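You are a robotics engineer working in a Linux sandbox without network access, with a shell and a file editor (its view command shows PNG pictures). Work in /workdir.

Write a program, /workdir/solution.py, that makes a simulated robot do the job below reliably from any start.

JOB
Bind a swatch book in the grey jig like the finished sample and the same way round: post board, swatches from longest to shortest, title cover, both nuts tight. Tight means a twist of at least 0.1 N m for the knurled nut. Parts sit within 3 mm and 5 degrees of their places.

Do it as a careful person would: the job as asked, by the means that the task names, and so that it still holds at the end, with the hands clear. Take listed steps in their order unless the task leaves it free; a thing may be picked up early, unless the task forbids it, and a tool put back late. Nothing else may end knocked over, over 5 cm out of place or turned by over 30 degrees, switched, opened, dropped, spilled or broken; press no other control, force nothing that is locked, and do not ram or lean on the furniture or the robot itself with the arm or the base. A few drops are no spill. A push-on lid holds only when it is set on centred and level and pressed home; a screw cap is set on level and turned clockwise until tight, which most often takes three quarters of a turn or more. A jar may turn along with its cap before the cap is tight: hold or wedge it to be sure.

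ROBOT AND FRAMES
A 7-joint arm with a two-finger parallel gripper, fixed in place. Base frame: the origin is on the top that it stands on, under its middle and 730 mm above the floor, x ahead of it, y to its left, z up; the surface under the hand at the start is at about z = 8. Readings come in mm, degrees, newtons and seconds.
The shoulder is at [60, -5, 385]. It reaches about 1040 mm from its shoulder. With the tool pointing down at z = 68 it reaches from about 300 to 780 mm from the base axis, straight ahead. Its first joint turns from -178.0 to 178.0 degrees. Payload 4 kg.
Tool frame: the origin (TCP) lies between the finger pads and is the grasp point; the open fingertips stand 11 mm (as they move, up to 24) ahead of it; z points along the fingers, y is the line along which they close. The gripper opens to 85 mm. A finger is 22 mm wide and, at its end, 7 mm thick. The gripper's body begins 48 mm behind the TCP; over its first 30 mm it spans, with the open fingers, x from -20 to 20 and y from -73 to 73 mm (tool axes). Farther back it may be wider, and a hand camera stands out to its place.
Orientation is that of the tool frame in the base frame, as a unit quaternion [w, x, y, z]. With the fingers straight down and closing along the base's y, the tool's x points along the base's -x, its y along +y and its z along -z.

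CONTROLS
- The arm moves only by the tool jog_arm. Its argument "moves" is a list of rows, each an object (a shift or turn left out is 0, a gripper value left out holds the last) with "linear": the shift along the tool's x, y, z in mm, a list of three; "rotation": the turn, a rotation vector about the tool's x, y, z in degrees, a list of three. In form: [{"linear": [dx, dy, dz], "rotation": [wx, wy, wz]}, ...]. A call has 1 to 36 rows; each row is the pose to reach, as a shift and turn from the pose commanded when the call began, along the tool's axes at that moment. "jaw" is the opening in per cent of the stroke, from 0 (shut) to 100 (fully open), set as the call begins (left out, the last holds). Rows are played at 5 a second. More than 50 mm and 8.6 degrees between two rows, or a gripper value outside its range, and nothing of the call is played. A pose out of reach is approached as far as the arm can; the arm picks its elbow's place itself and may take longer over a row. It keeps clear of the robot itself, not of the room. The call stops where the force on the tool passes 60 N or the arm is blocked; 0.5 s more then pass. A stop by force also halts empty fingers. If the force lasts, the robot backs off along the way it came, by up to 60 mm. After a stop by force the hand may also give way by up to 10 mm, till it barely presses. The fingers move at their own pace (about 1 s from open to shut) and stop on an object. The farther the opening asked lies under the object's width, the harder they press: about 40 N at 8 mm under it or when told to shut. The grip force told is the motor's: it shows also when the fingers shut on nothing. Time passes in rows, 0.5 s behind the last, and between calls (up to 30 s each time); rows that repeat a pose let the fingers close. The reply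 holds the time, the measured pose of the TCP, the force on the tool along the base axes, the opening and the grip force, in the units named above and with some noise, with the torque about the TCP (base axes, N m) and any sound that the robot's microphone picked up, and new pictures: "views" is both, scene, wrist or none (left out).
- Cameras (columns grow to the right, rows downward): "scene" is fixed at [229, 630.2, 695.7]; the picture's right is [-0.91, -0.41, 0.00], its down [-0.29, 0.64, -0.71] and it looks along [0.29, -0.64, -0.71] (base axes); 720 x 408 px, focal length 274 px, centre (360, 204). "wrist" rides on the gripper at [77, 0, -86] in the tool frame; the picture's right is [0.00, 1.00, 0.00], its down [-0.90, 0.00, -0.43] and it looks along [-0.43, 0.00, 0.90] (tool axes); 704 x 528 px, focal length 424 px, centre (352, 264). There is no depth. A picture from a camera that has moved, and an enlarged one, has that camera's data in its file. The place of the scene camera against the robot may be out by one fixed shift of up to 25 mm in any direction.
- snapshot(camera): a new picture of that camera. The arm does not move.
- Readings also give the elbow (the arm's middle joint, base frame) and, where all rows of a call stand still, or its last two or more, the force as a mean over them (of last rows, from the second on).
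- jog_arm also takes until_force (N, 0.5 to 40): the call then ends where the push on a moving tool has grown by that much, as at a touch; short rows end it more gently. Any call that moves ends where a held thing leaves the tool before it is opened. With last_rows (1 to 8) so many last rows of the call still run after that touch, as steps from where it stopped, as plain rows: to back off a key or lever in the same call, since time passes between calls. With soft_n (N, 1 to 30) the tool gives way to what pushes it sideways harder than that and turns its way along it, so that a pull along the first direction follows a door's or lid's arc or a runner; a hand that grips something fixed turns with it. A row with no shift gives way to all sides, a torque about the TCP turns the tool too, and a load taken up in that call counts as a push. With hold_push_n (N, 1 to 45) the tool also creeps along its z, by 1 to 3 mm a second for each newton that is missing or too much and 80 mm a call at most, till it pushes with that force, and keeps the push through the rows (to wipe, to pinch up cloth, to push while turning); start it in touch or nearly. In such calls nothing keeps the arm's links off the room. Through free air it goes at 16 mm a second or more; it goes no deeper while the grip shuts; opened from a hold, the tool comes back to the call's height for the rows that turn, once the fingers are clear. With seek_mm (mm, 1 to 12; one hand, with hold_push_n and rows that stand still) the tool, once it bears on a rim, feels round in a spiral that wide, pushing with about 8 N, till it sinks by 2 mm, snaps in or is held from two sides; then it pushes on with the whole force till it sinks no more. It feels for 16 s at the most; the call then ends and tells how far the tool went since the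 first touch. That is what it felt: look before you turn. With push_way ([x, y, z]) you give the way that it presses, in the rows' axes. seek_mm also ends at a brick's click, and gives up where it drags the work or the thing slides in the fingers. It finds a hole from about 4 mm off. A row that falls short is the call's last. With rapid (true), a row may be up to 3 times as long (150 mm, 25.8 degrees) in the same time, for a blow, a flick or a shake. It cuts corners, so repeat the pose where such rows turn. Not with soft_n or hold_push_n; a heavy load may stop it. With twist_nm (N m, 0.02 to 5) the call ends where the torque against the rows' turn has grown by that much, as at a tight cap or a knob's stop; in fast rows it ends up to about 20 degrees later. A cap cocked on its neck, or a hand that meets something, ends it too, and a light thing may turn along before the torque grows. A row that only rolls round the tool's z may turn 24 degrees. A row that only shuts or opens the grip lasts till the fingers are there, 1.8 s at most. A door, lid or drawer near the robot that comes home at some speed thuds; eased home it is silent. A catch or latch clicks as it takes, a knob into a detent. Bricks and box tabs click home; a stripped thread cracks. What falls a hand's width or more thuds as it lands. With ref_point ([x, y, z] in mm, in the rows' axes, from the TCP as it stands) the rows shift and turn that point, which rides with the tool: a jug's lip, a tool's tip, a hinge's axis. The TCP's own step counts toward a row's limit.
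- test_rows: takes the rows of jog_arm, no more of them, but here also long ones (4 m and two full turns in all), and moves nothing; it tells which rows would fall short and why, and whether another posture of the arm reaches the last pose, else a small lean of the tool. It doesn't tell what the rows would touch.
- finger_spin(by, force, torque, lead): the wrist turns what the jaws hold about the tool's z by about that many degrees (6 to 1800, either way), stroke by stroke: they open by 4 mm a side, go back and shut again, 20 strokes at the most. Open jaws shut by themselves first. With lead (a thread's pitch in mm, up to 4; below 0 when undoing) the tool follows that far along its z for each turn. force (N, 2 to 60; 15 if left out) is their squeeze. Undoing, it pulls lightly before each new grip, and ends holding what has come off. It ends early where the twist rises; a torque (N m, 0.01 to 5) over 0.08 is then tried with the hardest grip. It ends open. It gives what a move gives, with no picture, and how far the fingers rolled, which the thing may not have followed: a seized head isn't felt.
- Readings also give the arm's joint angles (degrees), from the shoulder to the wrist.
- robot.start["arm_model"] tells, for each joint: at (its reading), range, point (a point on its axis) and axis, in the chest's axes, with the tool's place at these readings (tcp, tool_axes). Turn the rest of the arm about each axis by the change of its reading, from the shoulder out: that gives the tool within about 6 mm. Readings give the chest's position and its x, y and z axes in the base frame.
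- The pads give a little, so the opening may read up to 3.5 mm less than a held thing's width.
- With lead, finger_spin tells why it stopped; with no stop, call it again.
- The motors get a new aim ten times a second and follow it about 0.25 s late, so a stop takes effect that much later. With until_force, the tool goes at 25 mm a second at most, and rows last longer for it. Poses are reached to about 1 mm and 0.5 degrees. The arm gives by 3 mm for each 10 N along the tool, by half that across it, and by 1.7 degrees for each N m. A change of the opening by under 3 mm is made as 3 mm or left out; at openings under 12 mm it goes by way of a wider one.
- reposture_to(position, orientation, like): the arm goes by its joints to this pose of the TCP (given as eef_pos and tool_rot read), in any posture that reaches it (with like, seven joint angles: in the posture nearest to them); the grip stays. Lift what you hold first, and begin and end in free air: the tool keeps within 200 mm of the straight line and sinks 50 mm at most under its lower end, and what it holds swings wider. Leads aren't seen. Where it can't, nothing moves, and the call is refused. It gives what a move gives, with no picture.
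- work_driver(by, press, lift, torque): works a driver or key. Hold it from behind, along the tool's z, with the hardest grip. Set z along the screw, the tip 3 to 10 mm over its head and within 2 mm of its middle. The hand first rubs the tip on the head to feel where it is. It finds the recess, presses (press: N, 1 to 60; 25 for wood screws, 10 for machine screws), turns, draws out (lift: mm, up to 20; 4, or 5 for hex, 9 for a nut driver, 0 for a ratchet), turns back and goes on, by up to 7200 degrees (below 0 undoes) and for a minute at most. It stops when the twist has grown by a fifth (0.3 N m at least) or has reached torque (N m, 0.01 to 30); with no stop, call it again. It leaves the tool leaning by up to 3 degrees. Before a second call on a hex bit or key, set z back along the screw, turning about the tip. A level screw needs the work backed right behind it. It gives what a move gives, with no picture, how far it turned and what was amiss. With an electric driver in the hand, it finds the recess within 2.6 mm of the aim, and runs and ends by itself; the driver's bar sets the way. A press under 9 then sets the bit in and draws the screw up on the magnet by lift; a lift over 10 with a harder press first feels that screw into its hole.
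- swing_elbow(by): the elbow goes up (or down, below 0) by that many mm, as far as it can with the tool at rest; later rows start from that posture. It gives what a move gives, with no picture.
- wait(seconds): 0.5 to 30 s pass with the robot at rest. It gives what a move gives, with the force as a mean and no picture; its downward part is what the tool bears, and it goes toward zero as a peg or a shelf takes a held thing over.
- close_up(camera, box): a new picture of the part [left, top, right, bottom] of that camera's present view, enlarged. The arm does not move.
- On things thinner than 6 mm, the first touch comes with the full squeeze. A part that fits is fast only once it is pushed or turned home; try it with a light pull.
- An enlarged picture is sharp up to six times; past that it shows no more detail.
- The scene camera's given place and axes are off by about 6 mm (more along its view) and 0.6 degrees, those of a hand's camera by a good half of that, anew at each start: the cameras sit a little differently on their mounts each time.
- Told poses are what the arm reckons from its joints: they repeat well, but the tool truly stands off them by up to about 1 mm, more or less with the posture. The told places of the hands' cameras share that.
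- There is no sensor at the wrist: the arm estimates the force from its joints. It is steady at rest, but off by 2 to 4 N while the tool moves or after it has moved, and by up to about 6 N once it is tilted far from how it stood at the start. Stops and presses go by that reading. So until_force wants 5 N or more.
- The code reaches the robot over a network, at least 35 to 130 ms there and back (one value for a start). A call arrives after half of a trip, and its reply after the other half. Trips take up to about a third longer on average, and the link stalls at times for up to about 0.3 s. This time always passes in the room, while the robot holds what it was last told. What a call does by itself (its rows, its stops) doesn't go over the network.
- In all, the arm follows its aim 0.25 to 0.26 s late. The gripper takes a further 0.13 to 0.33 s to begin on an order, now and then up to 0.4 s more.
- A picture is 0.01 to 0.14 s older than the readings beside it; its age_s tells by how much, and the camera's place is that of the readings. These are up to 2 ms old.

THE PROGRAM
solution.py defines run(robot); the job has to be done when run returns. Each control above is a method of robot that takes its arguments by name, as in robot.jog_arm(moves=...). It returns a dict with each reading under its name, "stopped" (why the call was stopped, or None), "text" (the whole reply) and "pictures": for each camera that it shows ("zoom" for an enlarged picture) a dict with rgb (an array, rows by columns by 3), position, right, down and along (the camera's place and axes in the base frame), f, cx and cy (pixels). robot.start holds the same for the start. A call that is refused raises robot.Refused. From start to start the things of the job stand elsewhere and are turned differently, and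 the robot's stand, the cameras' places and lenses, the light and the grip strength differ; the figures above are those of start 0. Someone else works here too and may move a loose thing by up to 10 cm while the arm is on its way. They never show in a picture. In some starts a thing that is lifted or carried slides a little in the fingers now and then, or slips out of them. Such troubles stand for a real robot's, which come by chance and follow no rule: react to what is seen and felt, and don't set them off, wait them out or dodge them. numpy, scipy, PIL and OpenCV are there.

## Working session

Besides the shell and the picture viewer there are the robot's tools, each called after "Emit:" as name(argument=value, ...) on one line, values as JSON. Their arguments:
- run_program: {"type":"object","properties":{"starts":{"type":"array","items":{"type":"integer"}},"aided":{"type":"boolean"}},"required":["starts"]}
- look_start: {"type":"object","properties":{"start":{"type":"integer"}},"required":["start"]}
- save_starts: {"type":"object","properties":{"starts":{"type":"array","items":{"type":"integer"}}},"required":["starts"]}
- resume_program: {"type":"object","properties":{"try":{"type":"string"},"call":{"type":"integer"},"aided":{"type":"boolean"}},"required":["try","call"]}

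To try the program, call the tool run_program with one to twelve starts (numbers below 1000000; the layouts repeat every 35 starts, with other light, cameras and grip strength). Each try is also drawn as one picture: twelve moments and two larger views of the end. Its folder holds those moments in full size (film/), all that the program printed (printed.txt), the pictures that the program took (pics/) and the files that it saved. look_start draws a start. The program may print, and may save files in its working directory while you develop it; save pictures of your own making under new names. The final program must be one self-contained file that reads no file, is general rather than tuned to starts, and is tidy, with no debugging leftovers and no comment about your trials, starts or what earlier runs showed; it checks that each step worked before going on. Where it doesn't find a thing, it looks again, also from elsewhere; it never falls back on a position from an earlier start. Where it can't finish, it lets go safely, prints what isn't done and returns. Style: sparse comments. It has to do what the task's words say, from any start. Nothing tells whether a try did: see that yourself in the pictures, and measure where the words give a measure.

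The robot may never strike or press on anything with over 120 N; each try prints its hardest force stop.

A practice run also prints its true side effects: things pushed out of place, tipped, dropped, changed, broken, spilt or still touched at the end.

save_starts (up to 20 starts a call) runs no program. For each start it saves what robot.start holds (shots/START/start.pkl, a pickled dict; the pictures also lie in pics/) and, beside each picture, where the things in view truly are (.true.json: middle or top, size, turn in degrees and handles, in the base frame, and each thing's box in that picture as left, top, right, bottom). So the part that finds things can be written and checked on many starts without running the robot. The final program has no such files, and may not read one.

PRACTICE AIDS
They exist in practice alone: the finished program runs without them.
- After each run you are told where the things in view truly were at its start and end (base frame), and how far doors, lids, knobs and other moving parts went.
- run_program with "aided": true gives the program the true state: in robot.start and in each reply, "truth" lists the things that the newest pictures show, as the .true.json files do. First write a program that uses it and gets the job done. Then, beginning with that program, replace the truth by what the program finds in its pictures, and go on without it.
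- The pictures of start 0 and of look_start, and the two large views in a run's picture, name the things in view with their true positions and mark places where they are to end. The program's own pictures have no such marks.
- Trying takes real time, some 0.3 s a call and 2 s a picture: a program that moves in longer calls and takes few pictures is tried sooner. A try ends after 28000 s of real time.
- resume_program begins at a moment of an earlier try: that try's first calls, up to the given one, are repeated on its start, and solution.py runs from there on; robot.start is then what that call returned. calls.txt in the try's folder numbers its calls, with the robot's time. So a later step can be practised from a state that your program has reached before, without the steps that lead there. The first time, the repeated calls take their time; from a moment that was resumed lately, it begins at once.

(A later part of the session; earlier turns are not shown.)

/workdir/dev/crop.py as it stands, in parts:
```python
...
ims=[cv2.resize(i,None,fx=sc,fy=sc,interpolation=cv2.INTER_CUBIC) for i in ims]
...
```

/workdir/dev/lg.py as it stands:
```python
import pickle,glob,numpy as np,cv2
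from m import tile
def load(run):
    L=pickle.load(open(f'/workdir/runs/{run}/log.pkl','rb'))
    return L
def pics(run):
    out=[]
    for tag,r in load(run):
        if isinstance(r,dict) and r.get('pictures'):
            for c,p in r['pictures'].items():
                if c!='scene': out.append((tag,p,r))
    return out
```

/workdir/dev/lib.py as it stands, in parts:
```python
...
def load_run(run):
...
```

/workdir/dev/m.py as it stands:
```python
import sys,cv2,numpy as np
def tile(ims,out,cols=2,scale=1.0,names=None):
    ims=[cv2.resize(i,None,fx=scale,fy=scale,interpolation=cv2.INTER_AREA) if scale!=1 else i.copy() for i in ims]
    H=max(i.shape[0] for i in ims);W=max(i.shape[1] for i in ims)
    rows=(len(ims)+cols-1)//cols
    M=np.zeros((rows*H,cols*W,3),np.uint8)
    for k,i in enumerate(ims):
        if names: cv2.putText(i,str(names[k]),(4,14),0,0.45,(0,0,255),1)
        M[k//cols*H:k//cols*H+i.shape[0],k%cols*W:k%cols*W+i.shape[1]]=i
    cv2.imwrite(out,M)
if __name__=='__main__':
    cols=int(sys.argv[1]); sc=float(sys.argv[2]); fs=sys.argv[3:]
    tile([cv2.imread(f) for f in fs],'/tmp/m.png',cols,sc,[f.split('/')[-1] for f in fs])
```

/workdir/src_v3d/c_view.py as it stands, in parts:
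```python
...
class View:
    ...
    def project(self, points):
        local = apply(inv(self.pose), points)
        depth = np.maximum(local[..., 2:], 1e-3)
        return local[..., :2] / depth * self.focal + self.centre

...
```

```bash
cd /workdir && cat src/b_shapes.py src/c_view.py
```

```text
# ---------------------------------------------------------------- shapes

class Shape:
    """A rigid thing's edges: sample points, each with its tangent and its two faces.

    A face is given as its normal times its extent away from the edge.
    """

    def __init__(self):
        self.rows = np.zeros((0, 12))
        self.tags = np.zeros(0, "U8")
        self.rods = []
        self.boxes = []

    def add(self, tag, *columns):
        rows = np.hstack(np.broadcast_arrays(*[np.asarray(c, float) for c in columns]))
        self.rows = np.vstack([self.rows, rows])
        self.tags = np.r_[self.tags, [tag] * len(rows)]

    def line(self, tag, a, b, face, other, step=3.0, inset=2.5):
        a, b = np.array(a, float), np.array(b, float)
        length = norm(b - a)
        t = np.linspace(inset, length - inset, max(2, int(length / step))) / length
        self.add(tag, a + t[:, None] * (b - a), unit(b - a), face, other)

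    def circle(self, tag, centre, radius, count, face, other):
        """Faces are given as (outward, upward) parts."""
        out = ring(1.0, count)
        self.add(tag, np.asarray(centre) + radius * out, np.cross(UP, out),
                 face[0] * out + face[1] * UP, other[0] * out + other[1] * UP)

    def slab(self, x0, x1, half, z0, z1, tag=None):
        sides = [("head", (x1, -half), (x1, half), (1, 0, 0), 2.0),
                 ("tail", (x0, -half), (x0, half), (-1, 0, 0), 2.0),
                 ("left", (x0, half), (x1, half), (0, 1, 0), 3.0),
                 ("right", (x0, -half), (x1, -half), (0, -1, 0), 3.0)]
        for name, a, b, out, step in sides:
            for z, face in ((z1, 40 * UP), (z0, -40 * UP)):
                self.line(tag or name, (*a, z), (*b, z), face, (z1 - z0) * np.array(out), step)
        self.boxes.append(((x0 + 0.3, 0.3 - half, z0 + 0.3), (x1 - 0.3, half - 0.3, z1 - 0.3)))

    def posts(self, foot):
        for x, y in PINS:
            self.rods.append(((x, y), POST_R, foot + 2, POST_TOP - 2.5))
            self.circle("post", (x, y, POST_TOP - 1.8), POST_R, 24, (0.43, 0.25), (0.5, 0))
            self.circle("post", (x, y, POST_TOP), 2.0, 16, (0, 4), (0.43, 0.25))

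    def solids(self, T):
        return [(T, low, high) for low, high in self.boxes]

    def rod_solids(self, T, margin=1.0):
        return [(T, (x - r - margin, y - r - margin, z0 - 2), (x + r + margin, y + r + margin, z1 + 3))
                for (x, y), r, z0, z1 in self.rods]

    def seen_from(self, eye, focal):
        """Points, tangents, weights and tags of the edges that show from eye."""
        points, tangents = self.rows[:, :3], self.rows[:, 3:6]
        ray = eye - points
        scale = focal / (ray ** 2).sum(1)
        widths = np.c_[(ray * self.rows[:, 6:9]).sum(1), (ray * self.rows[:, 9:]).sum(1)] * scale[:, None]
        narrow, wide = widths.min(1), widths.max(1)
        # An edge is blurred by the next one where the face between them is a few pixels wide.
        weight = np.where(narrow <= 0, np.where(wide > 2.5, 1.0, 0.4) * (wide > 0), 0.5 * (narrow > 3.0))
        tags = self.tags
        behind = hidden(eye, points, self.rod_solids(np.eye(4)))
        weight[behind & (tags != "post") & (tags != "rim") & (tags != "hole")] = 0
        for centre, radius, z0, z1 in self.rods:
            way = eye[:2] - centre
            if norm(way) < 2 * radius:
                continue
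            count = int(min(14, (z1 - z0) * norm(way) * focal / norm(eye - (*centre, z1)) ** 2 / 2))
            for side in (1, -1):
                angle = np.arctan2(way[1], way[0]) + side * np.arccos(radius / norm(way))
                foot = np.asarray(centre) + radius * np.array([np.cos(angle), np.sin(angle)])
                points = np.vstack([points, np.c_[np.tile(foot, (count, 1)), np.linspace(z0, z1, count)]])
                tangents = np.vstack([tangents, np.tile(UP, (count, 1))])
                weight = np.r_[weight, np.ones(count)]
                tags = np.r_[tags, np.full(count, "post")]
        keep = weight > 0
        keep[keep] = ~hidden(eye, points[keep], self.solids(np.eye(4)))
        return points[keep], tangents[keep], weight[keep], tags[keep]


def plate_shape(name, side=1):
    """A swatch that lies face down (side -1) is taken as one with mirrored holes."""
    length, thickness = PLATES[name]
    shape = Shape()
    shape.slab(HEAD - length, HEAD, WIDTH / 2, 0, thickness)
    if name == BOARD:
        shape.posts(thickness)
    else:
        for x, y in PINS:
            shape.circle("hole", (x, side * y, thickness), HOLE_R, 16, (0, 10), (0, -1))
    return shape


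def book_shape(top):
    """The book as far as it is stacked, up to and including the plate named."""
    shape = Shape()
    for name, (length, thickness) in PLATES.items():
        shape.slab(HEAD - length, HEAD, WIDTH / 2, LEVEL[name], LEVEL[name] + thickness,
                   None if name == top else "below")
        if name == top:
            shape.posts(LEVEL[name] + thickness)
            return shape


def nut_shape():
    shape = Shape()
    for side in (1, -1):
        shape.circle("rim", (0, 0, side * NUT_H / 2), NUT_R, 48, (0, 6 * side), (NUT_H, 0))
        shape.circle("hole", (0, 0, side * NUT_H / 2), HOLE_R, 32, (0, 6 * side), (0, 0))
    shape.rods.append(((0, 0), NUT_R + 0.2, 1 - NUT_H / 2, NUT_H / 2 - 1))
    return shape


def posts_shape(top):
    shape = Shape()
    shape.posts(LEVEL[top] + PLATES[top][1])
    return shape


def jig_shape():
    """The jig's frame lies on the table under its middle."""
    shape = Shape()
    shape.slab(-98, 98, 39.3, 0, JIG_TOP, "plate")
    stops = [(flat(0, 0, 0, yaw), 87.2, 20.0) for yaw in (0, 180)]
    stops += [(flat(x, 0, 0, yaw), 27.3, 9.0) for x in (-75.8, 75.8) for yaw in (90, -90)]
    for T, inner, half in stops:
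        section = np.array([(inner, JIG_TOP), (inner, 10.6), (inner + 3.2, 14.8),
                            (inner + 8.4, 14.8), (inner + 8.4, JIG_TOP)])
        sides = np.diff(section, axis=0)
        faces = np.c_[-sides[:, 1], np.zeros(4), sides[:, 0]]
        stop = Shape()
        for k in (1, 2, 3):
            x, z = section[k]
            stop.line("stop", (x, -half, z), (x, half, z), faces[k - 1], faces[k], 2.0, 1.0)
        for y in (-half, half):
            for k in (1, 2):
                a, b = section[k], section[k + 1]
                stop.line("stop", (a[0], y, a[1]), (b[0], y, b[1]), 18 * unit(faces[k]),
                          (0, 6 * np.sign(y), 0), 1.5, 1.0)
        shape.add("stop", apply(T, stop.rows[:, :3]),
                  *[stop.rows[:, k:k + 3] @ T[:3, :3].T for k in (3, 6, 9)])
        corners = apply(T, [(inner + 3.5, 0.3 - half, JIG_TOP), (inner + 8.1, half - 0.3, 14.5)])
        shape.boxes.append((corners.min(0), corners.max(0)))
    return shape


SHAPES = {name: plate_shape(name) for name in PLATES}
BACKS = {name: plate_shape(name, -1 if name in SWATCHES else 1) for name in PLATES}
BOOKS = {name: book_shape(name) for name in PLATES}
POSTS = {name: posts_shape(name) for name in PLATES}
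NUT = nut_shape()
JIG = jig_shape()
BOARD_IN_JIG = frame((PLATES[BOARD][0] / 2 - HEAD, 0, JIG_TOP))
TABLE = (np.eye(4), (-2e3, -2e3, -100), (2e3, 2e3, 0))


def nut_solid(T):
    return T, (-10, -10, -NUT_H / 2), (10, 10, NUT_H / 2)


def sample_solids(T):
    """The sample's frame is that of its post board."""
    return [(T, (-143, -45, -SAMPLE_BASE), (63, 45, 1)),
            (T, (-130, -30, 0), (50, 30, 22)),
            (T, (-92, -30, 0), (50, 30, BOOK_TOP + 1)),
            (T, (-44, -28, 0), (44, -2, BOOK_TOP + NUT_H + 2))]


# ---------------------------------------------------------------- pictures and edge fitting

def camera_frame(picture):
    u, _, vt = np.linalg.svd(np.column_stack([picture[k] for k in ("right", "down", "along")]))
    return frame(picture["position"], u @ vt)


class Camera:
    """Where the hand's camera sits: as told in the tool frame, and the correction to that."""

    def __init__(self, told):
        self.told = told
        self.correction = np.eye(4)
        self.calibrated = False


class View:
    def __init__(self, picture, opening, camera):
        self.camera = camera
        self.opening = opening
        self.told = camera_frame(picture)
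        self.focal = float(picture["f"])
        self.centre = np.array([picture["cx"], picture["cy"]]) - 0.5
        self.rgb = np.asarray(picture["rgb"], np.float32)[..., :3]
        r, g, b = np.moveaxis(self.rgb, 2, 0)
        self.signal = np.dstack([(r + g + b) / 3, r - g, (r + g) / 2 - b])
        smooth = cv2.blur(self.signal, (1, 3))
        self.noise = max(0.8, float(np.median(norm(np.diff(smooth[::3], axis=1), axis=2))))
        self.mask_fingers()
        self.colours = self.measure_colours()

    @property
    def pose(self):
        return self.told @ self.camera.correction

    @property
    def tool(self):
        return self.told @ inv(self.camera.told)

    @property
    def eye(self):
        return self.pose[:3, 3]

    def project(self, points):
        local = apply(inv(self.pose), points)
        depth = np.maximum(local[..., 2:], 1e-3)
        return local[..., :2] / depth * self.focal + self.centre

    def silhouette(self, solids, margin=0.0):
        covered = np.zeros(self.rgb.shape[:2], np.uint8)
        for T, low, high in solids:
            corners = apply(T, grid(*zip(np.array(low) - margin, np.array(high) + margin)))
            if apply(inv(self.pose), corners)[:, 2].min() > 1:
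                hull = cv2.convexHull(np.clip(self.project(corners), -3e4, 3e4).astype(np.int32))
                cv2.fillConvexPoly(covered, hull, 1)
        return covered

    def clear_of(self, solids):
        return ((self.room > 1) & (self.silhouette(solids) == 0)).astype(np.float32)

    def mask_fingers(self):
        fingers = [(self.tool @ flat(0, 0, 0, yaw), *box) for box in finger_boxes(self.opening) for yaw in (0, 180)]
        blocked = self.silhouette(fingers, 1.0 if self.camera.calibrated else 5.0)
        blocked[:2] = blocked[-2:] = blocked[:, :2] = blocked[:, -2:] = 1
        self.room = cv2.distanceTransform(1 - blocked, cv2.DIST_L2, 3)

    def sample(self, image, pixels, smooth=cv2.INTER_LINEAR):
        pixels = np.clip(pixels, -100, 5000).astype(np.float32)
        shape = pixels.shape[:-1]
        if pixels.size == 0:
            return np.zeros(shape + image.shape[2:], np.float32)
        if pixels.ndim != 3:
            pixels = pixels.reshape(1, -1, 2)
        return cv2.remap(image, pixels, None, smooth).reshape(shape + image.shape[2:])

    def shows(self, points, solids=(), margin=1.0):
        return (self.sample(self.room, self.project(points)) > margin) & ~hidden(self.eye, points, solids)

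    def measure_colours(self):
        """Hue, saturation and brightness, measured against the table's grey."""
        pixels = self.rgb[::4, ::4][self.room[::4, ::4] > 0]
        high, mean = pixels.max(1), pixels.mean(1) + 1
        grey = (high - pixels.min(1) < 0.25 * mean) & (high < 250)
        white, level = np.ones(3), 200.0
        if grey.sum() > 50:
            grey &= mean >= np.median(mean[grey])
            white, level = np.median(pixels[grey] / mean[grey, None], 0), np.median(mean[grey])
        # Burnt-out pixels have to stay white.
        c = np.minimum(cv2.GaussianBlur(self.rgb, (0, 0), 0.7) / white, 255 / white.max()).astype(np.float32)
        high = c.max(2) + 1e-3
        hue = np.degrees(np.arctan2(0.866 * (c[..., 1] - c[..., 2]), c[..., 0] - c[..., 1:].mean(2)))
        return hue, (high - c.min(2)) / high, high / np.float32(level)


def ramp(x, low, high):
    return np.clip((x - low) / (high - low), 0, 1).astype(np.float32)


def likeness(colours, name):
    """How well each pixel's colour suits the thing named, from 0 to 1."""
    hue, saturation, value = colours
    if name in (BOARD, COVER):
        return ramp(value, 0.95, 0.7) * ramp(saturation, 0.45, 0.3)
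    if name == "jig":
        return ramp(saturation, 0.2, 0.1) * ramp(value, 0.35, 0.5)
    if name in ("brass", "wood"):
        least = 0.3 if name == "brass" else 0.15
        return ramp(abs(wrap(hue - 42)), 30, 18) * ramp(saturation, least, least + 0.12)
    centre, spread, least = COLOURS[name]
    match = ramp(abs(wrap(hue - centre)), spread + 12, spread - 5)
    if name == "orange swatch":
        # Orange turns yellow only as it burns out.
        match *= ramp(hue + 60 * saturation, 92, 83)
    if least:
        return match * ramp(saturation, 0.6 * least, 1.2 * least)
    if name == "pink swatch":
        match *= ramp(saturation, 0.5, 0.35)
    pale = ramp(saturation, 0.12, 0.06)
    return np.maximum(match * (1 - pale), 0.8 * pale * ramp(value, 0.8, 0.95))


class Edges:
    """The picture's edges near where a shape at T would have its own."""

    def __init__(self, view, shape, T, reach, solids=()):
        local, tangents, weight, tags = shape.seen_from(apply(inv(T), view.eye), view.focal)
        points = apply(T, local)
        keep = view.shows(points, solids, 2.5)
        local, points, self.weight, self.tags = local[keep], points[keep], weight[keep], tags[keep]
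        self.view, self.local = view, local
        self.pixels = view.project(points)
        along = unit(view.project(points + 0.1 * tangents[keep] @ T[:3, :3].T) - self.pixels)
        self.normals = along[:, ::-1] * (-1, 1)
        steps = np.arange(-reach - 1.5, reach + 1.51, 0.5)
        line = self.pixels[:, None] + steps[:, None] * self.normals[:, None]
        profile = sum(view.sample(view.signal, line + k * along[:, None], cv2.INTER_CUBIC)
                      for k in (-1, 0, 1)) / 3
        slope = norm(profile[:, 2:] - profile[:, :-2], axis=2)
        a, b, c = slope[:, :-2], slope[:, 1:-1], slope[:, 2:]
        peak = (b >= a) & (b > c) & (view.sample(view.room, line[:, 2:-2]) > 1.5)
        shift = steps[2:-2] + 0.25 * np.clip((a - c) / np.minimum(a - 2 * b + c, -1e-6), -1, 1)
        strength = peak * b ** 2 / (b ** 2 + (3.5 * view.noise) ** 2)
        strength *= (b / (b.max(1, initial=0, keepdims=True) + 1e-6)) ** 0.5
        best = np.argsort(-strength, axis=1)[:, :4]
        self.shift = np.take_along_axis(shift, best, 1)
        self.strength = np.take_along_axis(strength, best, 1)

    def misses(self, T):
        moved = self.view.project(apply(T, self.local)) - self.pixels
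        return self.shift - (moved * self.normals).sum(1)[:, None]

    def equations(self, T, spread):
        """Weights, wanted pixel shifts, and their slopes for steps of the thing and of the camera."""
        misses = self.misses(T)
        pull = self.strength * np.exp(-0.5 * (misses / spread) ** 2)
        total = pull.sum(1)
        wanted = (pull * misses).sum(1) / (total + 1e-9)
        relative = inv(self.view.pose) @ T
        seen = apply(relative, self.local)
        depth = seen[:, 2:]
        slope = np.c_[self.normals, -(self.normals * seen[:, :2]).sum(1, keepdims=True) / depth]
        slope *= self.view.focal / depth
        own = slope @ relative[:3, :3]
        weight = self.weight * total / (total + 0.15) / (0.5 + spread ** 2)
        return (weight, wanted, np.c_[own, np.cross(self.local, own)],
                -np.c_[slope, np.cross(seen, slope)])

    def support(self, T, within):
        return (self.strength * (abs(self.misses(T)) < within)).max(1, initial=0)


def firmness(shift, angle):
    """Prior weights from the standard deviations of shifts (mm) and turns (degrees)."""
    return 1 / np.r_[np.broadcast_to(shift, 3), np.radians(np.broadcast_to(angle, 3))] ** 2


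def spreads(first):
    return np.geomspace(first, 0.6, max(2, int(np.ceil(np.log(first / 0.6) / np.log(1.6))) + 1))


class Fit:
    """The pose at which a shape's edges best agree with the views, starting from guess."""

    def __init__(self, shape, guess, views, prior, error=3.0, solids=(), anchor=None):
        anchor = guess if anchor is None else anchor
        T = guess
        scales = [v.focal / max(norm(v.eye - T[:3, 3]), 50) for v in views]
        for spread in spreads(max(0.8, error * max(scales))):
            own = [max(0.6, spread * s / max(scales)) for s in scales]
            edges = [Edges(v, shape, T, 2 * s + 0.5, solids) for v, s in zip(views, own)]
            for _ in range(4):
                matrix, vector = np.diag(prior), prior * offset(T, anchor)
                for e, s in zip(edges, own):
                    weight, wanted, slopes, _ = e.equations(T, s)
                    matrix += slopes.T @ (slopes * weight[:, None])
                    vector += slopes.T @ (weight * wanted)
                T = nudged(T, np.linalg.solve(matrix, vector))
        self.pose = T
        self.hits = np.concatenate([e.support(T, max(0.9, 0.3 * s)) for e, s in zip(edges, scales)])
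        self.tags = np.concatenate([e.tags for e in edges])
        self.weight = np.concatenate([e.weight for e in edges])

    def count(self, *tags):
        return int(np.isin(self.tags, tags).sum()) if tags else len(self.tags)

    def score(self, *tags):
        """The share of the edges named (or of all) that the pictures bear out."""
        weight = self.weight * (np.isin(self.tags, tags) if tags else 1)
        return float((weight * self.hits).sum() / (weight.sum() + 2))


def calibrate(camera, sightings, solids):
    """Adjusts the camera's correction so that the sightings (name, view, pose) of resting plates agree.

    Returns the share of their edges that then fit.
    """
    views = list(dict.fromkeys(view for _, view, _ in sightings))
    poses = {name: flat(*T[:2, 3], REST_TOP, yaw_of(T)) for name, _, T in sightings}
    names, anchors, told = list(poses), dict(poses), [v.told for v in views]
    prior = np.concatenate([firmness((4, 4, 5), 0.5)] + [firmness((30, 30, 0.25), (0.3, 0.15, 20))] * len(names)
                           + [firmness(0.15, 0.03)] * len(views))
    edges = [Edges(view, SHAPES[name], T, 1.5, solids) for name, view, T in sightings]
    for spread in [*spreads(25.0), 0.6]:
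        if spread < 1:
            edges = [Edges(view, SHAPES[name], poses[name], 2 * spread + 0.5, solids) for name, view, _ in sightings]
        for _ in range(3):
            back = [offset(camera.correction, np.eye(4))] + [offset(poses[n], anchors[n]) for n in names]
            back += [offset(v.told, T) for v, T in zip(views, told)]
            matrix, vector = np.diag(prior), prior * np.concatenate(back)
            for (name, view, _), e in zip(sightings, edges):
                weight, wanted, own, eye = e.equations(poses[name], spread)
                slopes = np.c_[eye, own, eye]
                blocks = (0, 1 + names.index(name), 1 + len(names) + views.index(view))
                index = np.concatenate([np.arange(6 * k, 6 * k + 6) for k in blocks])
                matrix[np.ix_(index, index)] += slopes.T @ (slopes * weight[:, None])
                vector[index] += slopes.T @ (weight * wanted)
            steps = np.linalg.solve(matrix, vector).reshape(-1, 6)
            camera.correction = nudged(camera.correction, steps[0])
            for name, step in zip(names, steps[1:]):
                poses[name] = nudged(poses[name], step)
            for view, step in zip(views, steps[1 + len(names):]):
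                view.told = nudged(view.told, step)
    agreement = np.concatenate([e.support(poses[s[0]], 0.9) for s, e in zip(sightings, edges)]).mean()
    for view, T in zip(views, told):
        view.told = T
    return float(agreement)
```

```bash
cd /workdir && cat dev/faults.py dev/flipc.py dev/debug.py dev/ov.sh dev/ev.sh dev/pv.py dev/lib.py dev/ed.py; ls runs | tail -30
```

```text
# practice only: opens the fingers on the way, to exercise the recoveries
FAULT = dict(plate=0.5, nut=0.8, per_part=1, per_nut=2, far=520, seed=5)
class Faulty:
    def __init__(s, robot):
        s._r = robot; s.start = robot.start; s.Refused = robot.Refused; s.last = robot.start; s.jaw = 100; s.left = None; s.was = False
        s.rng = np.random.default_rng(int(robot.start['pictures']['wrist']['rgb'].astype(np.int64).sum()) + FAULT.get('seed', 0)); s.done = {}; s.job = None
    def __getattr__(s, name):
        f = getattr(s._r, name)
        def call(**kw):
            s.last = f(**kw); return s.last
        return call
    def jog_arm(s, **kw):
        job = JOBS[-1] if JOBS else None
        holding = job is not None and job.way_back is not None and s.last['gripper_force'] > 4 and s.last['width'] > 3
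        if holding and not s.was:
            nut = len(job.bound) == len(PLATES); key = (len(job.bound), len(job.screwed))
            s.left = None
            if s.done.get(key, 0) < FAULT['per_nut' if nut else 'per_part'] and s.rng.random() < FAULT['nut' if nut else 'plate']:
                s.left = s.rng.uniform(25, FAULT['far']); s.key = key
        s.was = holding
        s.jaw = kw.get('jaw', s.jaw)
        if holding and s.left is not None and 'until_force' not in kw:
            Ts = [np.eye(4)] + [nudged(np.eye(4), np.r_[m['linear'], np.radians(m['rotation'])]) for m in kw['moves']]
            for k in range(1, len(Ts)):
                s.left -= apart(Ts[k - 1], Ts[k])[0]
                if s.left < 0:
                    s.left = None; s.done[s.key] = s.done.get(s.key, 0) + 1
                    rows = lambda A, Bs: [{'linear': offset(A, B)[:3].tolist(), 'rotation': np.degrees(offset(A, B)[3:]).tolist()} for B in Bs]
                    j = max(0, k - 2)
                    if j: s._r.jog_arm(moves=rows(Ts[0], Ts[1:j + 1]))
                    s._r.jog_arm(moves=rows(Ts[j], Ts[j + 1:k + 2]), jaw=min(100, (s.last['width'] + 6) / 0.852))
                    r = dict(s._r.jog_arm(moves=rows(Ts[0], [Ts[0]] * 3), jaw=s.jaw))
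                    r['stopped'] = 'INJECTED the held thing left the tool'; s.last = r
                    return r
        s.last = s._r.jog_arm(**kw); return s.last
JOBS = []
_Job = Job
class Job(_Job):
    def __init__(s, robot):
        super().__init__(Faulty(robot)); JOBS.append(s)
# practice only: turns some plates face down first
_Job = Job
class Job(_Job):
    pretend = False
    def __init__(s, robot):
        super().__init__(robot)
        rng = np.random.default_rng(int(robot.start['pictures']['wrist']['rgb'].astype(np.int64).sum()))
        s.todo = {COVER} if rng.random() < 0.4 else set()
        if s.todo: s.arm.robot.done[(8, 0)] = 9
    def choose_grip(s, name, view=None):
        was = s.face_down
        s.face_down = was or s.pretend
        try: return super().choose_grip(name, view)
        finally: s.face_down = was
    def bind(s, name):
        if name in s.todo and name in s.plates:
            s.todo.discard(name); s.pretend = True
            try: grip = s.pick_plate(name)
            finally: s.pretend = False
            s.turn_over(name, grip)
            raise Trouble("PRETEND flipped")
        return super().bind(name)
import time as _time, pickle as _pickle
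np.set_printoptions(suppress=True, linewidth=200, precision=2)
_OUT = open("log.txt", "w"); _PICS = []; _T0 = _time.time(); _N = [0]
def show(T): return None if T is None else np.r_[T[:3, 3], Rotation.from_matrix(T[:3, :3]).as_euler('xyz', degrees=True)]
def note(*a): print("   ", *a, file=_OUT, flush=True)
def say(*a): print("##", *a, file=_OUT, flush=True)
def keep(tag, obj): _PICS.append((tag, obj))
class Proxy:
    def __init__(s, robot): s._r = robot; s.start = robot.start; s.Refused = robot.Refused
    def __getattr__(s, name):
        f = getattr(s._r, name)
        def call(**kw):
            r = f(**kw); _N[0] += 1
            opt = {k: (len(v) if k == 'moves' else (round(v, 1) if isinstance(v, float) else v)) for k, v in kw.items() if k not in ('position', 'orientation', 'like')}
            if 'eef_pos' in r:
                print(_N[0], name, opt, 't', r['t'], r['eef_pos'], 'F', r['force'], 'M', r['ft_torque'], 'w', r['width'], r['gripper_force'], 'q', [round(q) for q in r['joint angles']], r['stopped'] or '', file=_OUT, flush=True)
                known = ('t', 'eef_pos', 'tool_rot', 'force', 'mean force', 'ft_torque', 'width', 'gripper_force', 'joint angles', 'elbow', 'chest position', 'chest axes', "joints allow a turn about the tool's z of")
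                extra = [l for l in r['text'].splitlines() if l.split(':')[0] not in known]
                if extra: print('      TEXT', ' | '.join(extra)[:600], file=_OUT, flush=True)
            else: print(_N[0], name, opt, r['text'][:600], file=_OUT, flush=True)
            if r.get('pictures'):
                q = dict(r); q['pictures'] = {c: {k: (cv2.imencode('.png', v)[1] if k == 'rgb' else v) for k, v in p.items()} for c, p in r['pictures'].items()}
                _PICS.append((_N[0], q))
                for t in r.get('truth', []) if isinstance(r.get('truth'), list) else []:
                    key = (t['name'], tuple(t.get('size', ()))); val = (t['centre'], t.get('yaw'), t.get('tilt'), t.get('foot_top_z'))
                    if val not in _SEEN.setdefault(key, []):
                        _SEEN[key] = _SEEN[key][-1 if 'nut' in key[0] else 99:] + [val]; print('      TRUTH', key, val, file=_OUT, flush=True)
            return r
        return call
_SEEN = {}
_run = run
def run(robot):
    import traceback
    try: _run(Proxy(robot))
    except BaseException:
        traceback.print_exc(file=_OUT); print(traceback.format_exc()[-600:])
    finally:
        say('real', round(_time.time() - _T0)); _pickle.dump(_PICS, open('pics.pkl', 'wb'))
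#!/bin/bash
for d in /workdir/runs/$1_*; do echo "== ${d##*/} $(tail -n1 $d/printed.txt | cut -c1-60)"; awk '/^[0-9]+ /{n=$1} /TROUBLE|## drag|reposture|Error/{print n, $0}' $d/log.txt | grep -v "^[0-9] [0-9] reposture" | sed -e 's/the arm stopped: //; s/; the commanded.*//; s/## TROUBLE //; s/ the held thing left the tool//; s/[0-9]* reposture.*/reposture/; s/## drag \[[^]]*\]/drag/; s/ swatch//g; s/[(),'"'"']//g; s/  */ /g; s/INJECTED/INJ/; s/stopped in row/SLIP/' | cut -c1-70 | tr '\n' ';'; echo; done
#!/bin/bash
# ev.sh run from to : compact event view between call numbers
awk -v a=$2 -v b=$3 '/^[0-9]+ /{n=$1} n>=a && n<=b' /workdir/runs/$1/log.txt | grep -v "^    plate\|^    nut\|^    jig\|^    sample\|TEXT stopped\|TRUTH ('\(slat\|second\|finished\)" | sed -e "s/jog_arm {'moves': /{/; s/ M \[[^]]*\]//; s/'views': 'wrist'/V/; s/; the commanded pose.*//; s/the force on the tool changed by as much as was asked/force/; s/ q \[[^]]*\]//; s/ t [0-9.]* / /; s/'until_force'/uf/; s/'jaw'/jaw/; s/^ *TRUTH/  T/; s/\.0\([],)]\)/\1/g; s/  */ /g; s/, 'push_way[^]]*\]//" | grep -v "${4:-XXXX}" | cut -c1-150
import sys,pickle,cv2,numpy as np
sys.path.insert(0,'/workdir/dev')
from m import tile
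# pv.py cols scale run:call ...
cols,sc=int(sys.argv[1]),float(sys.argv[2]); ims=[];C={}
for a in sys.argv[3:]:
    run,n=a.split(':')
    if run not in C: C[run]=dict(pickle.load(open(f'/workdir/runs/{run}/pics.pkl','rb')))
    for k in n.split(','): ims.append((f'{run}:{k}',cv2.imdecode(C[run][int(k)]['pictures']['wrist']['rgb'],1)[:,:,::-1].copy()))
tile([i for _,i in ims],'/tmp/m.png',cols,sc,[n for n,_ in ims])
import glob,sys,pickle,json,time,os
for f in sorted(glob.glob('/workdir/src/*.py')): exec(compile(open(f).read(),f,'exec'))
from lg import *
np.set_printoptions(suppress=True,linewidth=170,precision=2)
TOLD=frame((76.9,0,-85.9),np.array([[0,1,0],[-.9025,0,-.4307],[-.4307,0,.9025]]).T)
LN={int(v[0]):k for k,v in PLATES.items()}
def truth_poses(T):
    out={};nuts=[]
    for t in T:
        if 'size' not in t: continue
        L=int(t['size'][0]); c=t['centre']
        if t['name'] in('paper swatch','title cover','post board'): out[LN[L]]=flat(c[0],c[1],8,t['yaw']+180)@frame((L/2-47,0,0))
        if t['name']=='knurled nut': nuts.append(np.array(c[:2]))
        if t['name']=='finished sample': out['sample']=flat(c[0],c[1],25,t['yaw']+180)@frame((40,0,0))
    return out,nuts
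def draw(v,items,scale=1):
    im=cv2.resize(v.rgb[:,:,::-1].astype(np.uint8),None,fx=scale,fy=scale,interpolation=cv2.INTER_CUBIC)
    for sh,T in items:
        p,_,w,_=sh.seen_from(apply(inv(T),v.eye),v.focal); P=apply(T,p); ok=v.shows(P)
        for u in (v.project(P)[ok]+.5)*scale-.5: cv2.circle(im,(int(round(u[0]*16)),int(round(u[1]*16))),10,(0,255,0),-1,cv2.LINE_AA,4)
    cs,_=cv2.findContours((v.room>0).astype(np.uint8),cv2.RETR_LIST,cv2.CHAIN_APPROX_SIMPLE)
    cv2.drawContours(im,[c*scale for c in cs],-1,(0,255,255),1)
    return im
def show(T): return np.r_[T[:3,3],Rotation.from_matrix(T[:3,:3]).as_euler('xyz',degrees=True)]

NOTES=[]
def note(*a): NOTES.append(a)
def flush(pre='   '):
    for a in NOTES: print(pre,*a)
    NOTES.clear()
import re
def load_run(run):
    P=dict(pickle.load(open(f'/workdir/runs/{run}/pics.pkl','rb')))
    log=open(f'/workdir/runs/{run}/log.txt').read()
    def dec(n):
        p=dict(P[n]['pictures']['wrist']); p['rgb']=cv2.imdecode(p['rgb'],1); return p
    def tool(n):
        w,x,y,z=P[n]['tool_rot']; return frame(P[n]['eef_pos'],Rotation.from_quat([x,y,z,w]).as_matrix())
    ns=sorted(P)[:6]; M=[inv(tool(n))@camera_frame(P[n]['pictures']['wrist']) for n in ns]
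    cam=Camera(nudged(M[0],np.median([offset(M[0],T) for T in M],0)))
    m=re.search(r'## cal \[(.*?)\]',log); c=np.array(m.group(1).split(),float)
    cam.correction=frame(c[:3],Rotation.from_euler('xyz',c[3:],degrees=True).as_matrix()); cam.calibrated=True
    view=lambda n: View(dec(n),P[n]['width'],cam)
    m=re.search(r'## jig \[(.*?)\] sample \[(.*?)\]',log)
    pose=lambda s:(lambda c: frame(c[:3],Rotation.from_euler('xyz',c[3:],degrees=True).as_matrix()))(np.array(s.split(),float))
    return P,view,pose(m.group(1)),pose(m.group(2)),log
def say(*a): NOTES.append(('##',)+a)
def sub(f,a,b,n=1):
    f='/workdir/src/'+f; s=open(f).read(); assert s.count(a)>=1,(f,a)
    assert n==0 or s.count(a)==n,(f,a,s.count(a)); open(f,'w').write(s.replace(a,b))
def span(f,a,b,new):
    f='/workdir/src/'+f; s=open(f).read(); i=s.index(a); j=s.index(b,i) if b else len(s); open(f,'w').write(s[:i]+new+s[j:])
020_start52
020_start53
020_start54
020_start55
020_start56
020_start57
020_start58
020_start59
020_start60
020_start61
020_start62
020_start63
021_start33
021_start41
021_start45
021_start49
021_start56
021_start57
022_start0
022_start1
022_start10
022_start11
022_start2
022_start3
022_start4
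022_start5
022_start6
022_start7
022_start8
022_start9
```

```bash
cd /workdir && bash dev/ov.sh 022 | head -150
```

```text
== 022_start0 Stopped because no loose nut is to be seen. Not done: nut, n
93 yellow INJ;143 pink INJ;154 pink SLIP 9:;219 0 SLIP 2:;235 0 INJ;278 1 INJ;294 1 INJ;304 1 the nut has moved;319 1 no loose nut is to be seen;333 1 no loose nut is to be seen;349 1 no loose nut is to be seen;365 1 no loose nut is to be seen;381 1 no loose nut is to be seen;393 1 something is in the way beside the nut;410 1 no loose nut is to be seen;
== 022_start1 Stopped because the arm fell short. Not done: title cover, n
36 purple INJ;124 orange INJ;174 red INJ;208 title cover PRETEND flipped;221 title cover the rows must be a list of 1 to 36 entries;225 title cover the arm fell short;229 title cover the arm fell short;233 title cover the arm fell short;237 title cover the arm fell short;241 title cover the arm fell short;245 title cover the arm fell short;249 title cover the arm fell short;253 title cover the arm fell short;
== 022_start10 The swatch book is bound and both nuts are tight.
110 orange INJ;182 title cover PRETEND flipped;186 drag [ 21.65 -12.5 0. ];194 drag [24.15 -6.47 0. ];202 drag [24.15 -6.47 0. ];210 drag [ 12.5 -21.65 0. ];218 drag [ -6.47 -24.15 0. ];226 drag [ -6.47 -24.15 0. ];233 title cover the title cover cannot be reached;244 title cover the rows must be a list of 1 to 36 entries;277 0 INJ;
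== 022_start11 The swatch book is bound and both nuts are tight.
37 purple INJ;41 drag [17.68 17.68 0. ];99 green INJ;108 green the fingers missed the green;140 yellow INJ;175 orange INJ;179 drag [55. 95.26 0. ];299 1 INJ;
== 022_start2 Stopped because the arm fell short. Not done: title cover, n
21 post board INJ;73 blue INJ;142 orange INJ;194 red INJ;198 drag [ 0. 60. 0.];206 drag [-15.53 57.96 0. ];214 drag [-20. 34.64 0. ];222 drag [-73.61 42.5 0. ];230 drag [73.61 42.5 0. ];238 drag [73.61 42.5 0. ];245 red the red cannot be reached;277 title cover PRETEND flipped;281 drag [24.15 -6.47 0. ];292 title cover something is in the way beside the title cover;299 title cover something is in the way beside the title cover;304 reposture;305 drag [24.15 -6.47 0. ];322 title cover the rows must be a list of 1 to 36 entries;326 title cover the arm fell short;330 title cover the arm fell short;334 title cover the arm fell short;338 title cover the arm fell short;342 title cover the arm fell short;346 title cover the arm fell short;
== 022_start3 The swatch book is bound and both nuts are tight.
33 purple INJ;106 yellow INJ;110 drag [82.1 22. 0. ];145 orange INJ;177 pink INJ;230 title cover PRETEND flipped;248 title cover the title cover lay face down;254 title cover the title cover has moved;285 0 INJ;
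== 022_start4 The swatch book is bound and both nuts are tight.
33 purple INJ;160 red INJ;
== 022_start5 The swatch book is bound and both nuts are tight.
22 post board INJ;70 blue INJ;105 green INJ;155 orange INJ;224 title cover INJ;
== 022_start6 The swatch book is bound and both nuts are tight.
52 blue SLIP 4:;65 blue INJ;69 drag [106.25 28.47 0. ];202 title cover PRETEND flipped;219 title cover the title cover lay face down;250 0 INJ;293 1 INJ;
== 022_start7 The swatch book is bound and both nuts are tight.
33 purple INJ;64 blue INJ;96 green INJ;128 yellow INJ;159 orange INJ;210 red INJ;214 drag [-95.26 55. 0. ];222 drag [-42.5 73.61 0. ];277 0 INJ;
== 022_start8 The swatch book is bound and both nuts are tight.
33 purple INJ;85 green INJ;117 yellow INJ;149 orange INJ;200 red INJ;
== 022_start9 The swatch book is bound and both nuts are tight.
34 purple INJ;123 orange INJ;153 pink SLIP 6:;182 red SLIP 5:;213 title cover INJ;236 title cover SLIP 4:;294 1 INJ;
```

```bash
cd /workdir && bash dev/ev.sh 022_start0 290 325 | head -70; bash dev/ev.sh 022_start0 380 400 | head -50; python3 dev/pv.py 2 1 022_start0:301,304
```

```text
290 {5, jaw: 16.3} [503.4, 124.9, 24.8] F [-1.5, 0, 2.1] w 20.0 23.0 
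291 {2} [502.7, 125.3, 45] F [-1.5, 0.3, 1] w 20.0 23.3 
## yaw [538.72 25.35 56.9 0. 0. 0.09] 0.0
292 {3} [508, 111.1, 73.2] F [-0.8, 0.9, 0.9] w 20.0 23.3 
293 {3, jaw: 30.5} [523.2, 68.4, 89.6] F [-1.8, 0.7, -0.3] w 25.9 0.1 
294 {3, jaw: 16.3} [523.4, 68.3, 89.6] F [-1.4, 1, -0.1] w 14.0 0.1 
## TROUBLE (1,) the arm stopped: INJECTED the held thing left the tool
295 {2} [522.9, 68.3, 109.4] F [0.2, -0.2, 1.6] w 14.0 0.0 
296 {1} [523.4, 68.5, 135] F [0.1, -0.5, 0.3] w 14.0 0.1 
297 {5, jaw: 70.4, V} [494.7, 25.1, 112.6] F [-0.1, 0.3, 2.1] w 59.9 0.1 
 T ('knurled nut', (20, 19, 11)) ([502, 181, 11], -122, 105, [-4, 25])
 T ('knurled nut', (20, 19, 11)) ([601, 25, 51], 170, 0, [45, 56])
298 {5, jaw: 70.4, V} [538.5, 25.2, 112.6] F [-1.5, 0, 1.8] w 59.9 0.2 
## screwed [ 2.83 -0.86 11.2 0.01 -0.01 -0. ] 0.19
299 {1} [538.7, 25.1, 134.4] F [-1.4, 1.2, 0.4] w 59.9 0.0 
300 {6, jaw: 100, V} [503.5, 68.5, 229.2] F [1.2, -2.4, -0.3] w 84.8 0.1 
## nuts seen
301 {5, jaw: 100, V} [454.1, 68, 229.6] F [-0.7, -1.4, 1.4] w 84.8 0.1 
## nuts seen [ 490.98 37.19 33.87 11.03 33.96 -119.09]
## nut take [490.98 37.19 50.27 180. 0. 41.66] 17.5
302 {10, jaw: 77.5, V} [491.6, 37.6, 160.2] F [-0.4, -1.1, 2] w 65.9 0.1 
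## hover nut [ 493.1 38.62 35.58 11.04 33.96 -119.09] 0.62
## nut take [493.1 38.62 51.97 180. 0. 41.66] 25.3
303 {3, jaw: 42.3} [493.1, 38.5, 111] F [-1.3, -1.1, 3.3] w 35.9 0.0 
304 {4, V} [493.1, 37.8, 79.4] F [-1.2, -0.5, 0.7] w 35.9 0.1 
## close nut [ 492.17 37.89 34.61 11.02 33.96 -119.09] 0.42
## TROUBLE (1,) the nut has moved
305 {2} [493.5, 38.8, 99.7] F [-0.4, -2, 0.5] w 35.9 0.1 
306 {2} [493.1, 38.6, 135.1] F [-0.5, -1.4, 1.8] w 35.9 0.0 
307 {9, jaw: 70.4, V} [494.2, 25.2, 112.9] F [-0.3, -0.4, 2.1] w 59.9 0.0 
308 {5, jaw: 70.4, V} [538.8, 26.3, 113] F [-1.1, -1.3, 2] w 59.9 0.1 
## screwed [ 0.42 -0.69 7.93 -0.06 0.04 -0. ] 0.16
309 {1} [539, 25.6, 134.9] F [0.3, -0.4, 0.7] w 59.9 0.1 
310 {6, jaw: 100, V} [473.9, 37.8, 230.1] F [-1.2, -1.5, -0.1] w 84.8 0.0 
## nuts seen
311 {5, jaw: 100, V} [423.9, 38.6, 230.1] F [0, -0.9, -0.8] w 84.8 0.2 
## nuts seen
312 {9, jaw: 100, V} [507, 80.8, 440.3] F [-0.2, -1.1, -0.7] w 84.8 0.0 
## nuts seen
313 {9, jaw: 100, V} [687, 80.9, 299.1] F [-1.8, -2.8, 1.9] w 84.8 0.0 
## nuts seen
314 {7, jaw: 100, V} [686.3, 191.2, 239.4] F [-0.4, -1.5, -0.7] w 84.8 0.0 
## nuts seen
315 {9, jaw: 100, V} [686.6, -29.6, 239.9] F [-1.2, 1.1, 2.1] w 84.8 0.0 
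## nuts seen
316 {7, jaw: 100, V} [537.1, -28.9, 240.2] F [0.1, -1.1, 0.4] w 84.8 0.1 
## nuts seen
317 {6, jaw: 100, V} [426.6, -28.9, 239.9] F [-0.3, 0.5, 2.8] w 84.8 0.1 
## nuts seen
318 {9, jaw: 100, V} [426.5, 210.8, 240.2] F [-0.3, -0.9, 0.8] w 84.8 0.1 
## nuts seen
319 {6, jaw: 100, V} [537.1, 210.9, 240.3] F [-0.9, -1.3, 1.6] w 84.8 0.0 
## nuts seen
## TROUBLE (1,) no loose nut is to be seen
320 {2} [533.6, 210.6, 260] F [-0.8, -0.4, -1.3] w 84.8 0.0 
321 {10, jaw: 70.4, V} [493.3, 24.5, 113] F [-0.4, -1, 1.9] w 59.9 0.1 
322 {5, jaw: 70.4, V} [538.2, 24.9, 113.6] F [0.1, -1.3, 0.6] w 59.9 0.1 
## screwed [ 2.13 -0.82 11.1 -0.01 0.01 -0. ] 0.2
323 {1} [538.8, 24.6, 135.5] F [1.4, -0.5, -0.1] w 59.9 0.0 
324 {9, jaw: 100, V} [516.2, 210.8, 229.8] F [-0.3, -1.9, 0.2] w 84.8 0.0 
## nuts seen
325 {5, jaw: 100, V} [466.9, 210.3, 229.2] F [0.3, -0.7, -0.3] w 84.8 0.2 
## nuts seen
380 {9, jaw: 100, V} [426.3, 210.7, 239.8] F [0.2, -1.2, 0.9] w 84.8 0.0 
## nuts seen
381 {6, jaw: 100, V} [536.7, 211, 240.6] F [-2.7, -1.6, -1.7] w 84.8 0.1 
## nuts seen
## TROUBLE (1,) no loose nut is to be seen
382 {2} [532.9, 210.8, 260.4] F [0.5, -1.8, -1.8] w 84.8 0.0 
383 {10, jaw: 70.4, V} [493.2, 25.3, 112.5] F [-0.5, 0.8, 1.1] w 59.9 0.0 
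384 {5, jaw: 70.4, V} [538.4, 25.5, 112.3] F [-1.9, -1.5, 0.2] w 59.9 0.1 
## screwed [ 1.9 -0.74 10.42 -0.04 -0.03 0. ] 0.16
385 {1} [537.9, 24.7, 134.4] F [0.5, -0.7, 1.1] w 59.9 0.1 
386 {9, jaw: 100, V} [516.1, 211.1, 229.6] F [-1, -1.5, 1.2] w 84.8 0.0 
## nuts seen [503.16 180.76 17.78 177. 89.98 -42.74]
## nut take [503.16 180.76 34.68 180. 0. -39.73] 0.6
387 {10, jaw: 77.5, V} [503, 180.8, 144] F [-0.3, -2.3, 1.4] w 65.9 0.1 
## hover nut [507.03 182.92 17.65 169.97 89.99 -48.22] 0.37
## nuts seen
388 {10, jaw: 100, V} [482.7, 180.5, 229.7] F [-1.4, -2, -0.5] w 84.8 0.0 
## nuts seen [489.65 27.08 15.71 -23.58 26.8 119.56]
## nut take [481.04 29.61 34.14 180. -24. -16.37] 80.1
389 {8, jaw: 77.5, V} [437.7, 42.2, 133.7] F [0.8, -0.6, 1.2] w 65.9 0.0 
## hover nut [492.14 32.89 15.7 -34.73 18.45 124.62] 0.61
## nut take [484.53 31.53 33.84 180. -20. 10.08] 79.8
390 {6, jaw: 42.3} [464.3, 28.2, 89.1] F [0.4, -2.2, 1.1] w 35.9 0.1 
391 {4, V} [474.7, 29.7, 58.6] F [-1.1, -2.9, 1.6] w 35.9 0.1 
## close nut [488.89 32.76 14.3 -29.92 15.72 126.44] 0.46
392 {3, jaw: 35.2} [472.5, 29.8, 56.8] F [-1.5, -1.8, 0.1] w 30.0 0.1 
393 {11, uf: 6.0} [473.2, 30.3, 52.3] F [-2.9, -2.1, 1.7] w 30.0 0.0 stopped in row 4: force
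## TROUBLE (1,) something is in the way beside the nut
394 {2} [466.4, 29, 70.8] F [0.5, -2.7, 0] w 30.0 0.0 
395 {3} [467, 29, 134.5] F [-2.2, -1.7, 0.2] w 30.0 0.1 
396 {7, jaw: 70.4, V} [494, 25.1, 112.5] F [-0.4, -2.9, 1.1] w 59.9 0.1 
 T ('paper swatch', (144, 54, 4)) ([545, 40, 22], -180, 0, [20, 24])
 T ('paper swatch', (134, 54, 4)) ([550, 40, 27], -180, 0, [24, 29])
 T ('paper swatch', (104, 54, 4)) ([565, 40, 40], -180, 0, [38, 42])
 T ('title cover', (94, 54, 3)) ([570, 40, 44], -180, 0, [42, 45])
397 {5, jaw: 70.4, V} [538.7, 25, 113.1] F [-0.7, 0, 1.7] w 59.9 0.1 
## screwed [ 1.85 -1.03 2.95 -0.01 -0.03 0. ] 0.16
398 {1} [538.6, 25.4, 134.6] F [0.7, -3.4, 0.3] w 59.9 0.1 
399 {7, jaw: 100, V} [453.3, 29.6, 229.7] F [0.6, -1, 0.2] w 84.8 0.2 
## nuts seen [490.86 47.39 30.36 -8.1 36.3 119.1 ]
## nut take [490.86 47.39 46.64 180. 0. -47.38] 17.2
400 {11, jaw: 77.5, V} [490.9, 46.8, 156.8] F [-1.3, -1.2, 2.7] w 65.9 0.0 
## hover nut [488.24 49.06 21. -4.06 35.17 119.25] 0.58
## nuts seen
```

```bash
cd /workdir && cat dev/crop.py; cat > dev/zoomat.py <<'E'
from lib import *
from m import tile
run=sys.argv[1]; P,view,jig,sample,log=load_run(run)
p=np.array([float(a) for a in sys.argv[2].split(',')]); ims=[]; names=[]
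for n in sys.argv[3].split(','):
    v=view(int(n)); u=v.project(p[None])[0]; r=int(28*v.focal/norm(v.eye-p))
    im=cv2.getRectSubPix(v.rgb.astype(np.uint8),(2*r,2*r),(float(u[0]),float(u[1])))
    ims.append(cv2.resize(im,(300,300),interpolation=cv2.INTER_CUBIC)); names.append(n)
tile(ims,'/tmp/m.png',4,1,names)
E
cd dev && PYTHONPATH=. python3 zoomat.py 022_start0 502,181,11 300,301,312,318,319,324,386,387
```

```text
from lib import *
from m import tile
# crop.py half scale cols run:calls:x,y,z ...
h,sc,cols=int(sys.argv[1]),float(sys.argv[2]),int(sys.argv[3]); ims=[];lab=[]
for a in sys.argv[4:]:
    run,ns,p=a.split(':'); P,view,jig,sample,log=load_run(run); p=np.array(p.split(','),float)
    ns=[n for n in sorted(P) if int(ns.split('-')[0])<=n<=int(ns.split('-')[-1])]
    for n in ns:
        v=view(n)
        if not v.shows(p[None])[0]: continue
        u=v.project(p); ims.append(cv2.getRectSubPix(v.rgb.astype(np.uint8),(2*h,2*h),tuple(map(float,u)))[:,:,::-1].copy()); lab.append(f'{n} d{norm(v.eye-p):.0f}')
ims=[cv2.resize(i,None,fx=sc,fy=sc,interpolation=cv2.INTER_CUBIC) for i in ims]
tile(ims[:cols*4],'/tmp/m.png',cols,1,lab)Traceback (most recent call last):
  File "/workdir/dev/zoomat.py", line 1, in <module>
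    from lib import *
  File "/workdir/dev/lib.py", line 2, in <module>
    for f in sorted(glob.glob('/workdir/src/*.py')): exec(compile(open(f).read(),f,'exec'))
                                                     ~~~~^^^^^^^^^^^^^^^^^^^^^^^^^^^^^^^^^^
  File "/workdir/src/a_head.py", line 10, in <module>
    import cv2
ModuleNotFoundError: No module named 'cv2'
```

View /tmp/m.png

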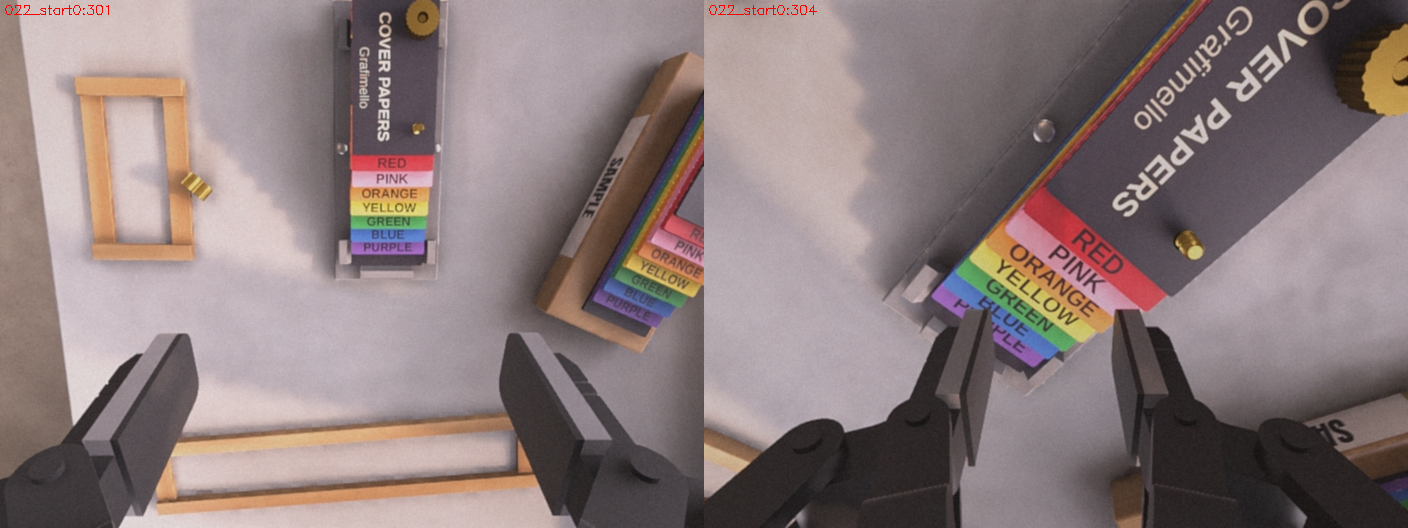

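```bash
cd /workdir/dev && python3 zoomat.py 022_start0 502,181,11 300,301,312,318,319,324,386,387; cat t_sight.py
```

```text
from lib import *
def say(*a): pass
class B(Bench):
    def __init__(s): pass
for run in sys.argv[1:]:
    run,rng=run.split(':'); a,b,st=map(int,rng.split('-'))
    P,view,jig,sample,log=load_run(run)
    s=B(); s.sample=sample; s.jig=jig; s.book=levelled(jig,0)@BOARD_IN_JIG; s.lost=None; s.bound=list(PLATES); s.false_nuts=[]; s.screwed={}
    for n in [n for n in sorted(P) if a<=n<=b and P[n]['gripper_force']<4][::st]:
        v=view(n); s.nuts=[]
        truth=[(np.array(t['centre']),t.get('tilt')) for t in P[n]['truth'] if t['name']=='knurled nut']
        s.screwed={k:frame(c) for k,(c,_) in enumerate(truth) if c[2]>50 and norm(apply(inv(s.book),c)[:2]-PINS,axis=1).min()<3}
        truth=[(c,t) for c,t in truth if v.shows(c[None]*1.0)[0] and not any(norm(c-T[:3,3])<1 for T in s.screwed.values())]
        t=time.time(); s.sight_nuts(v,v.eye*(1,1,0),1.1*v.eye[2]); out=[]
        for T in s.nuts:
            d=min([norm(T[:3,3]-c) for c,_ in truth]+[999]); out.append('%s d%.0f t%.0f'%('' if d<12 else 'FALSE'+str(np.round(T[:3,3])),d,tilt_of(T)))
        print(n,'eye %.0f'%v.eye[2],[(list(map(int,c)),t) for c,t in truth],out,'%.1fs'%(time.time()-t))
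```

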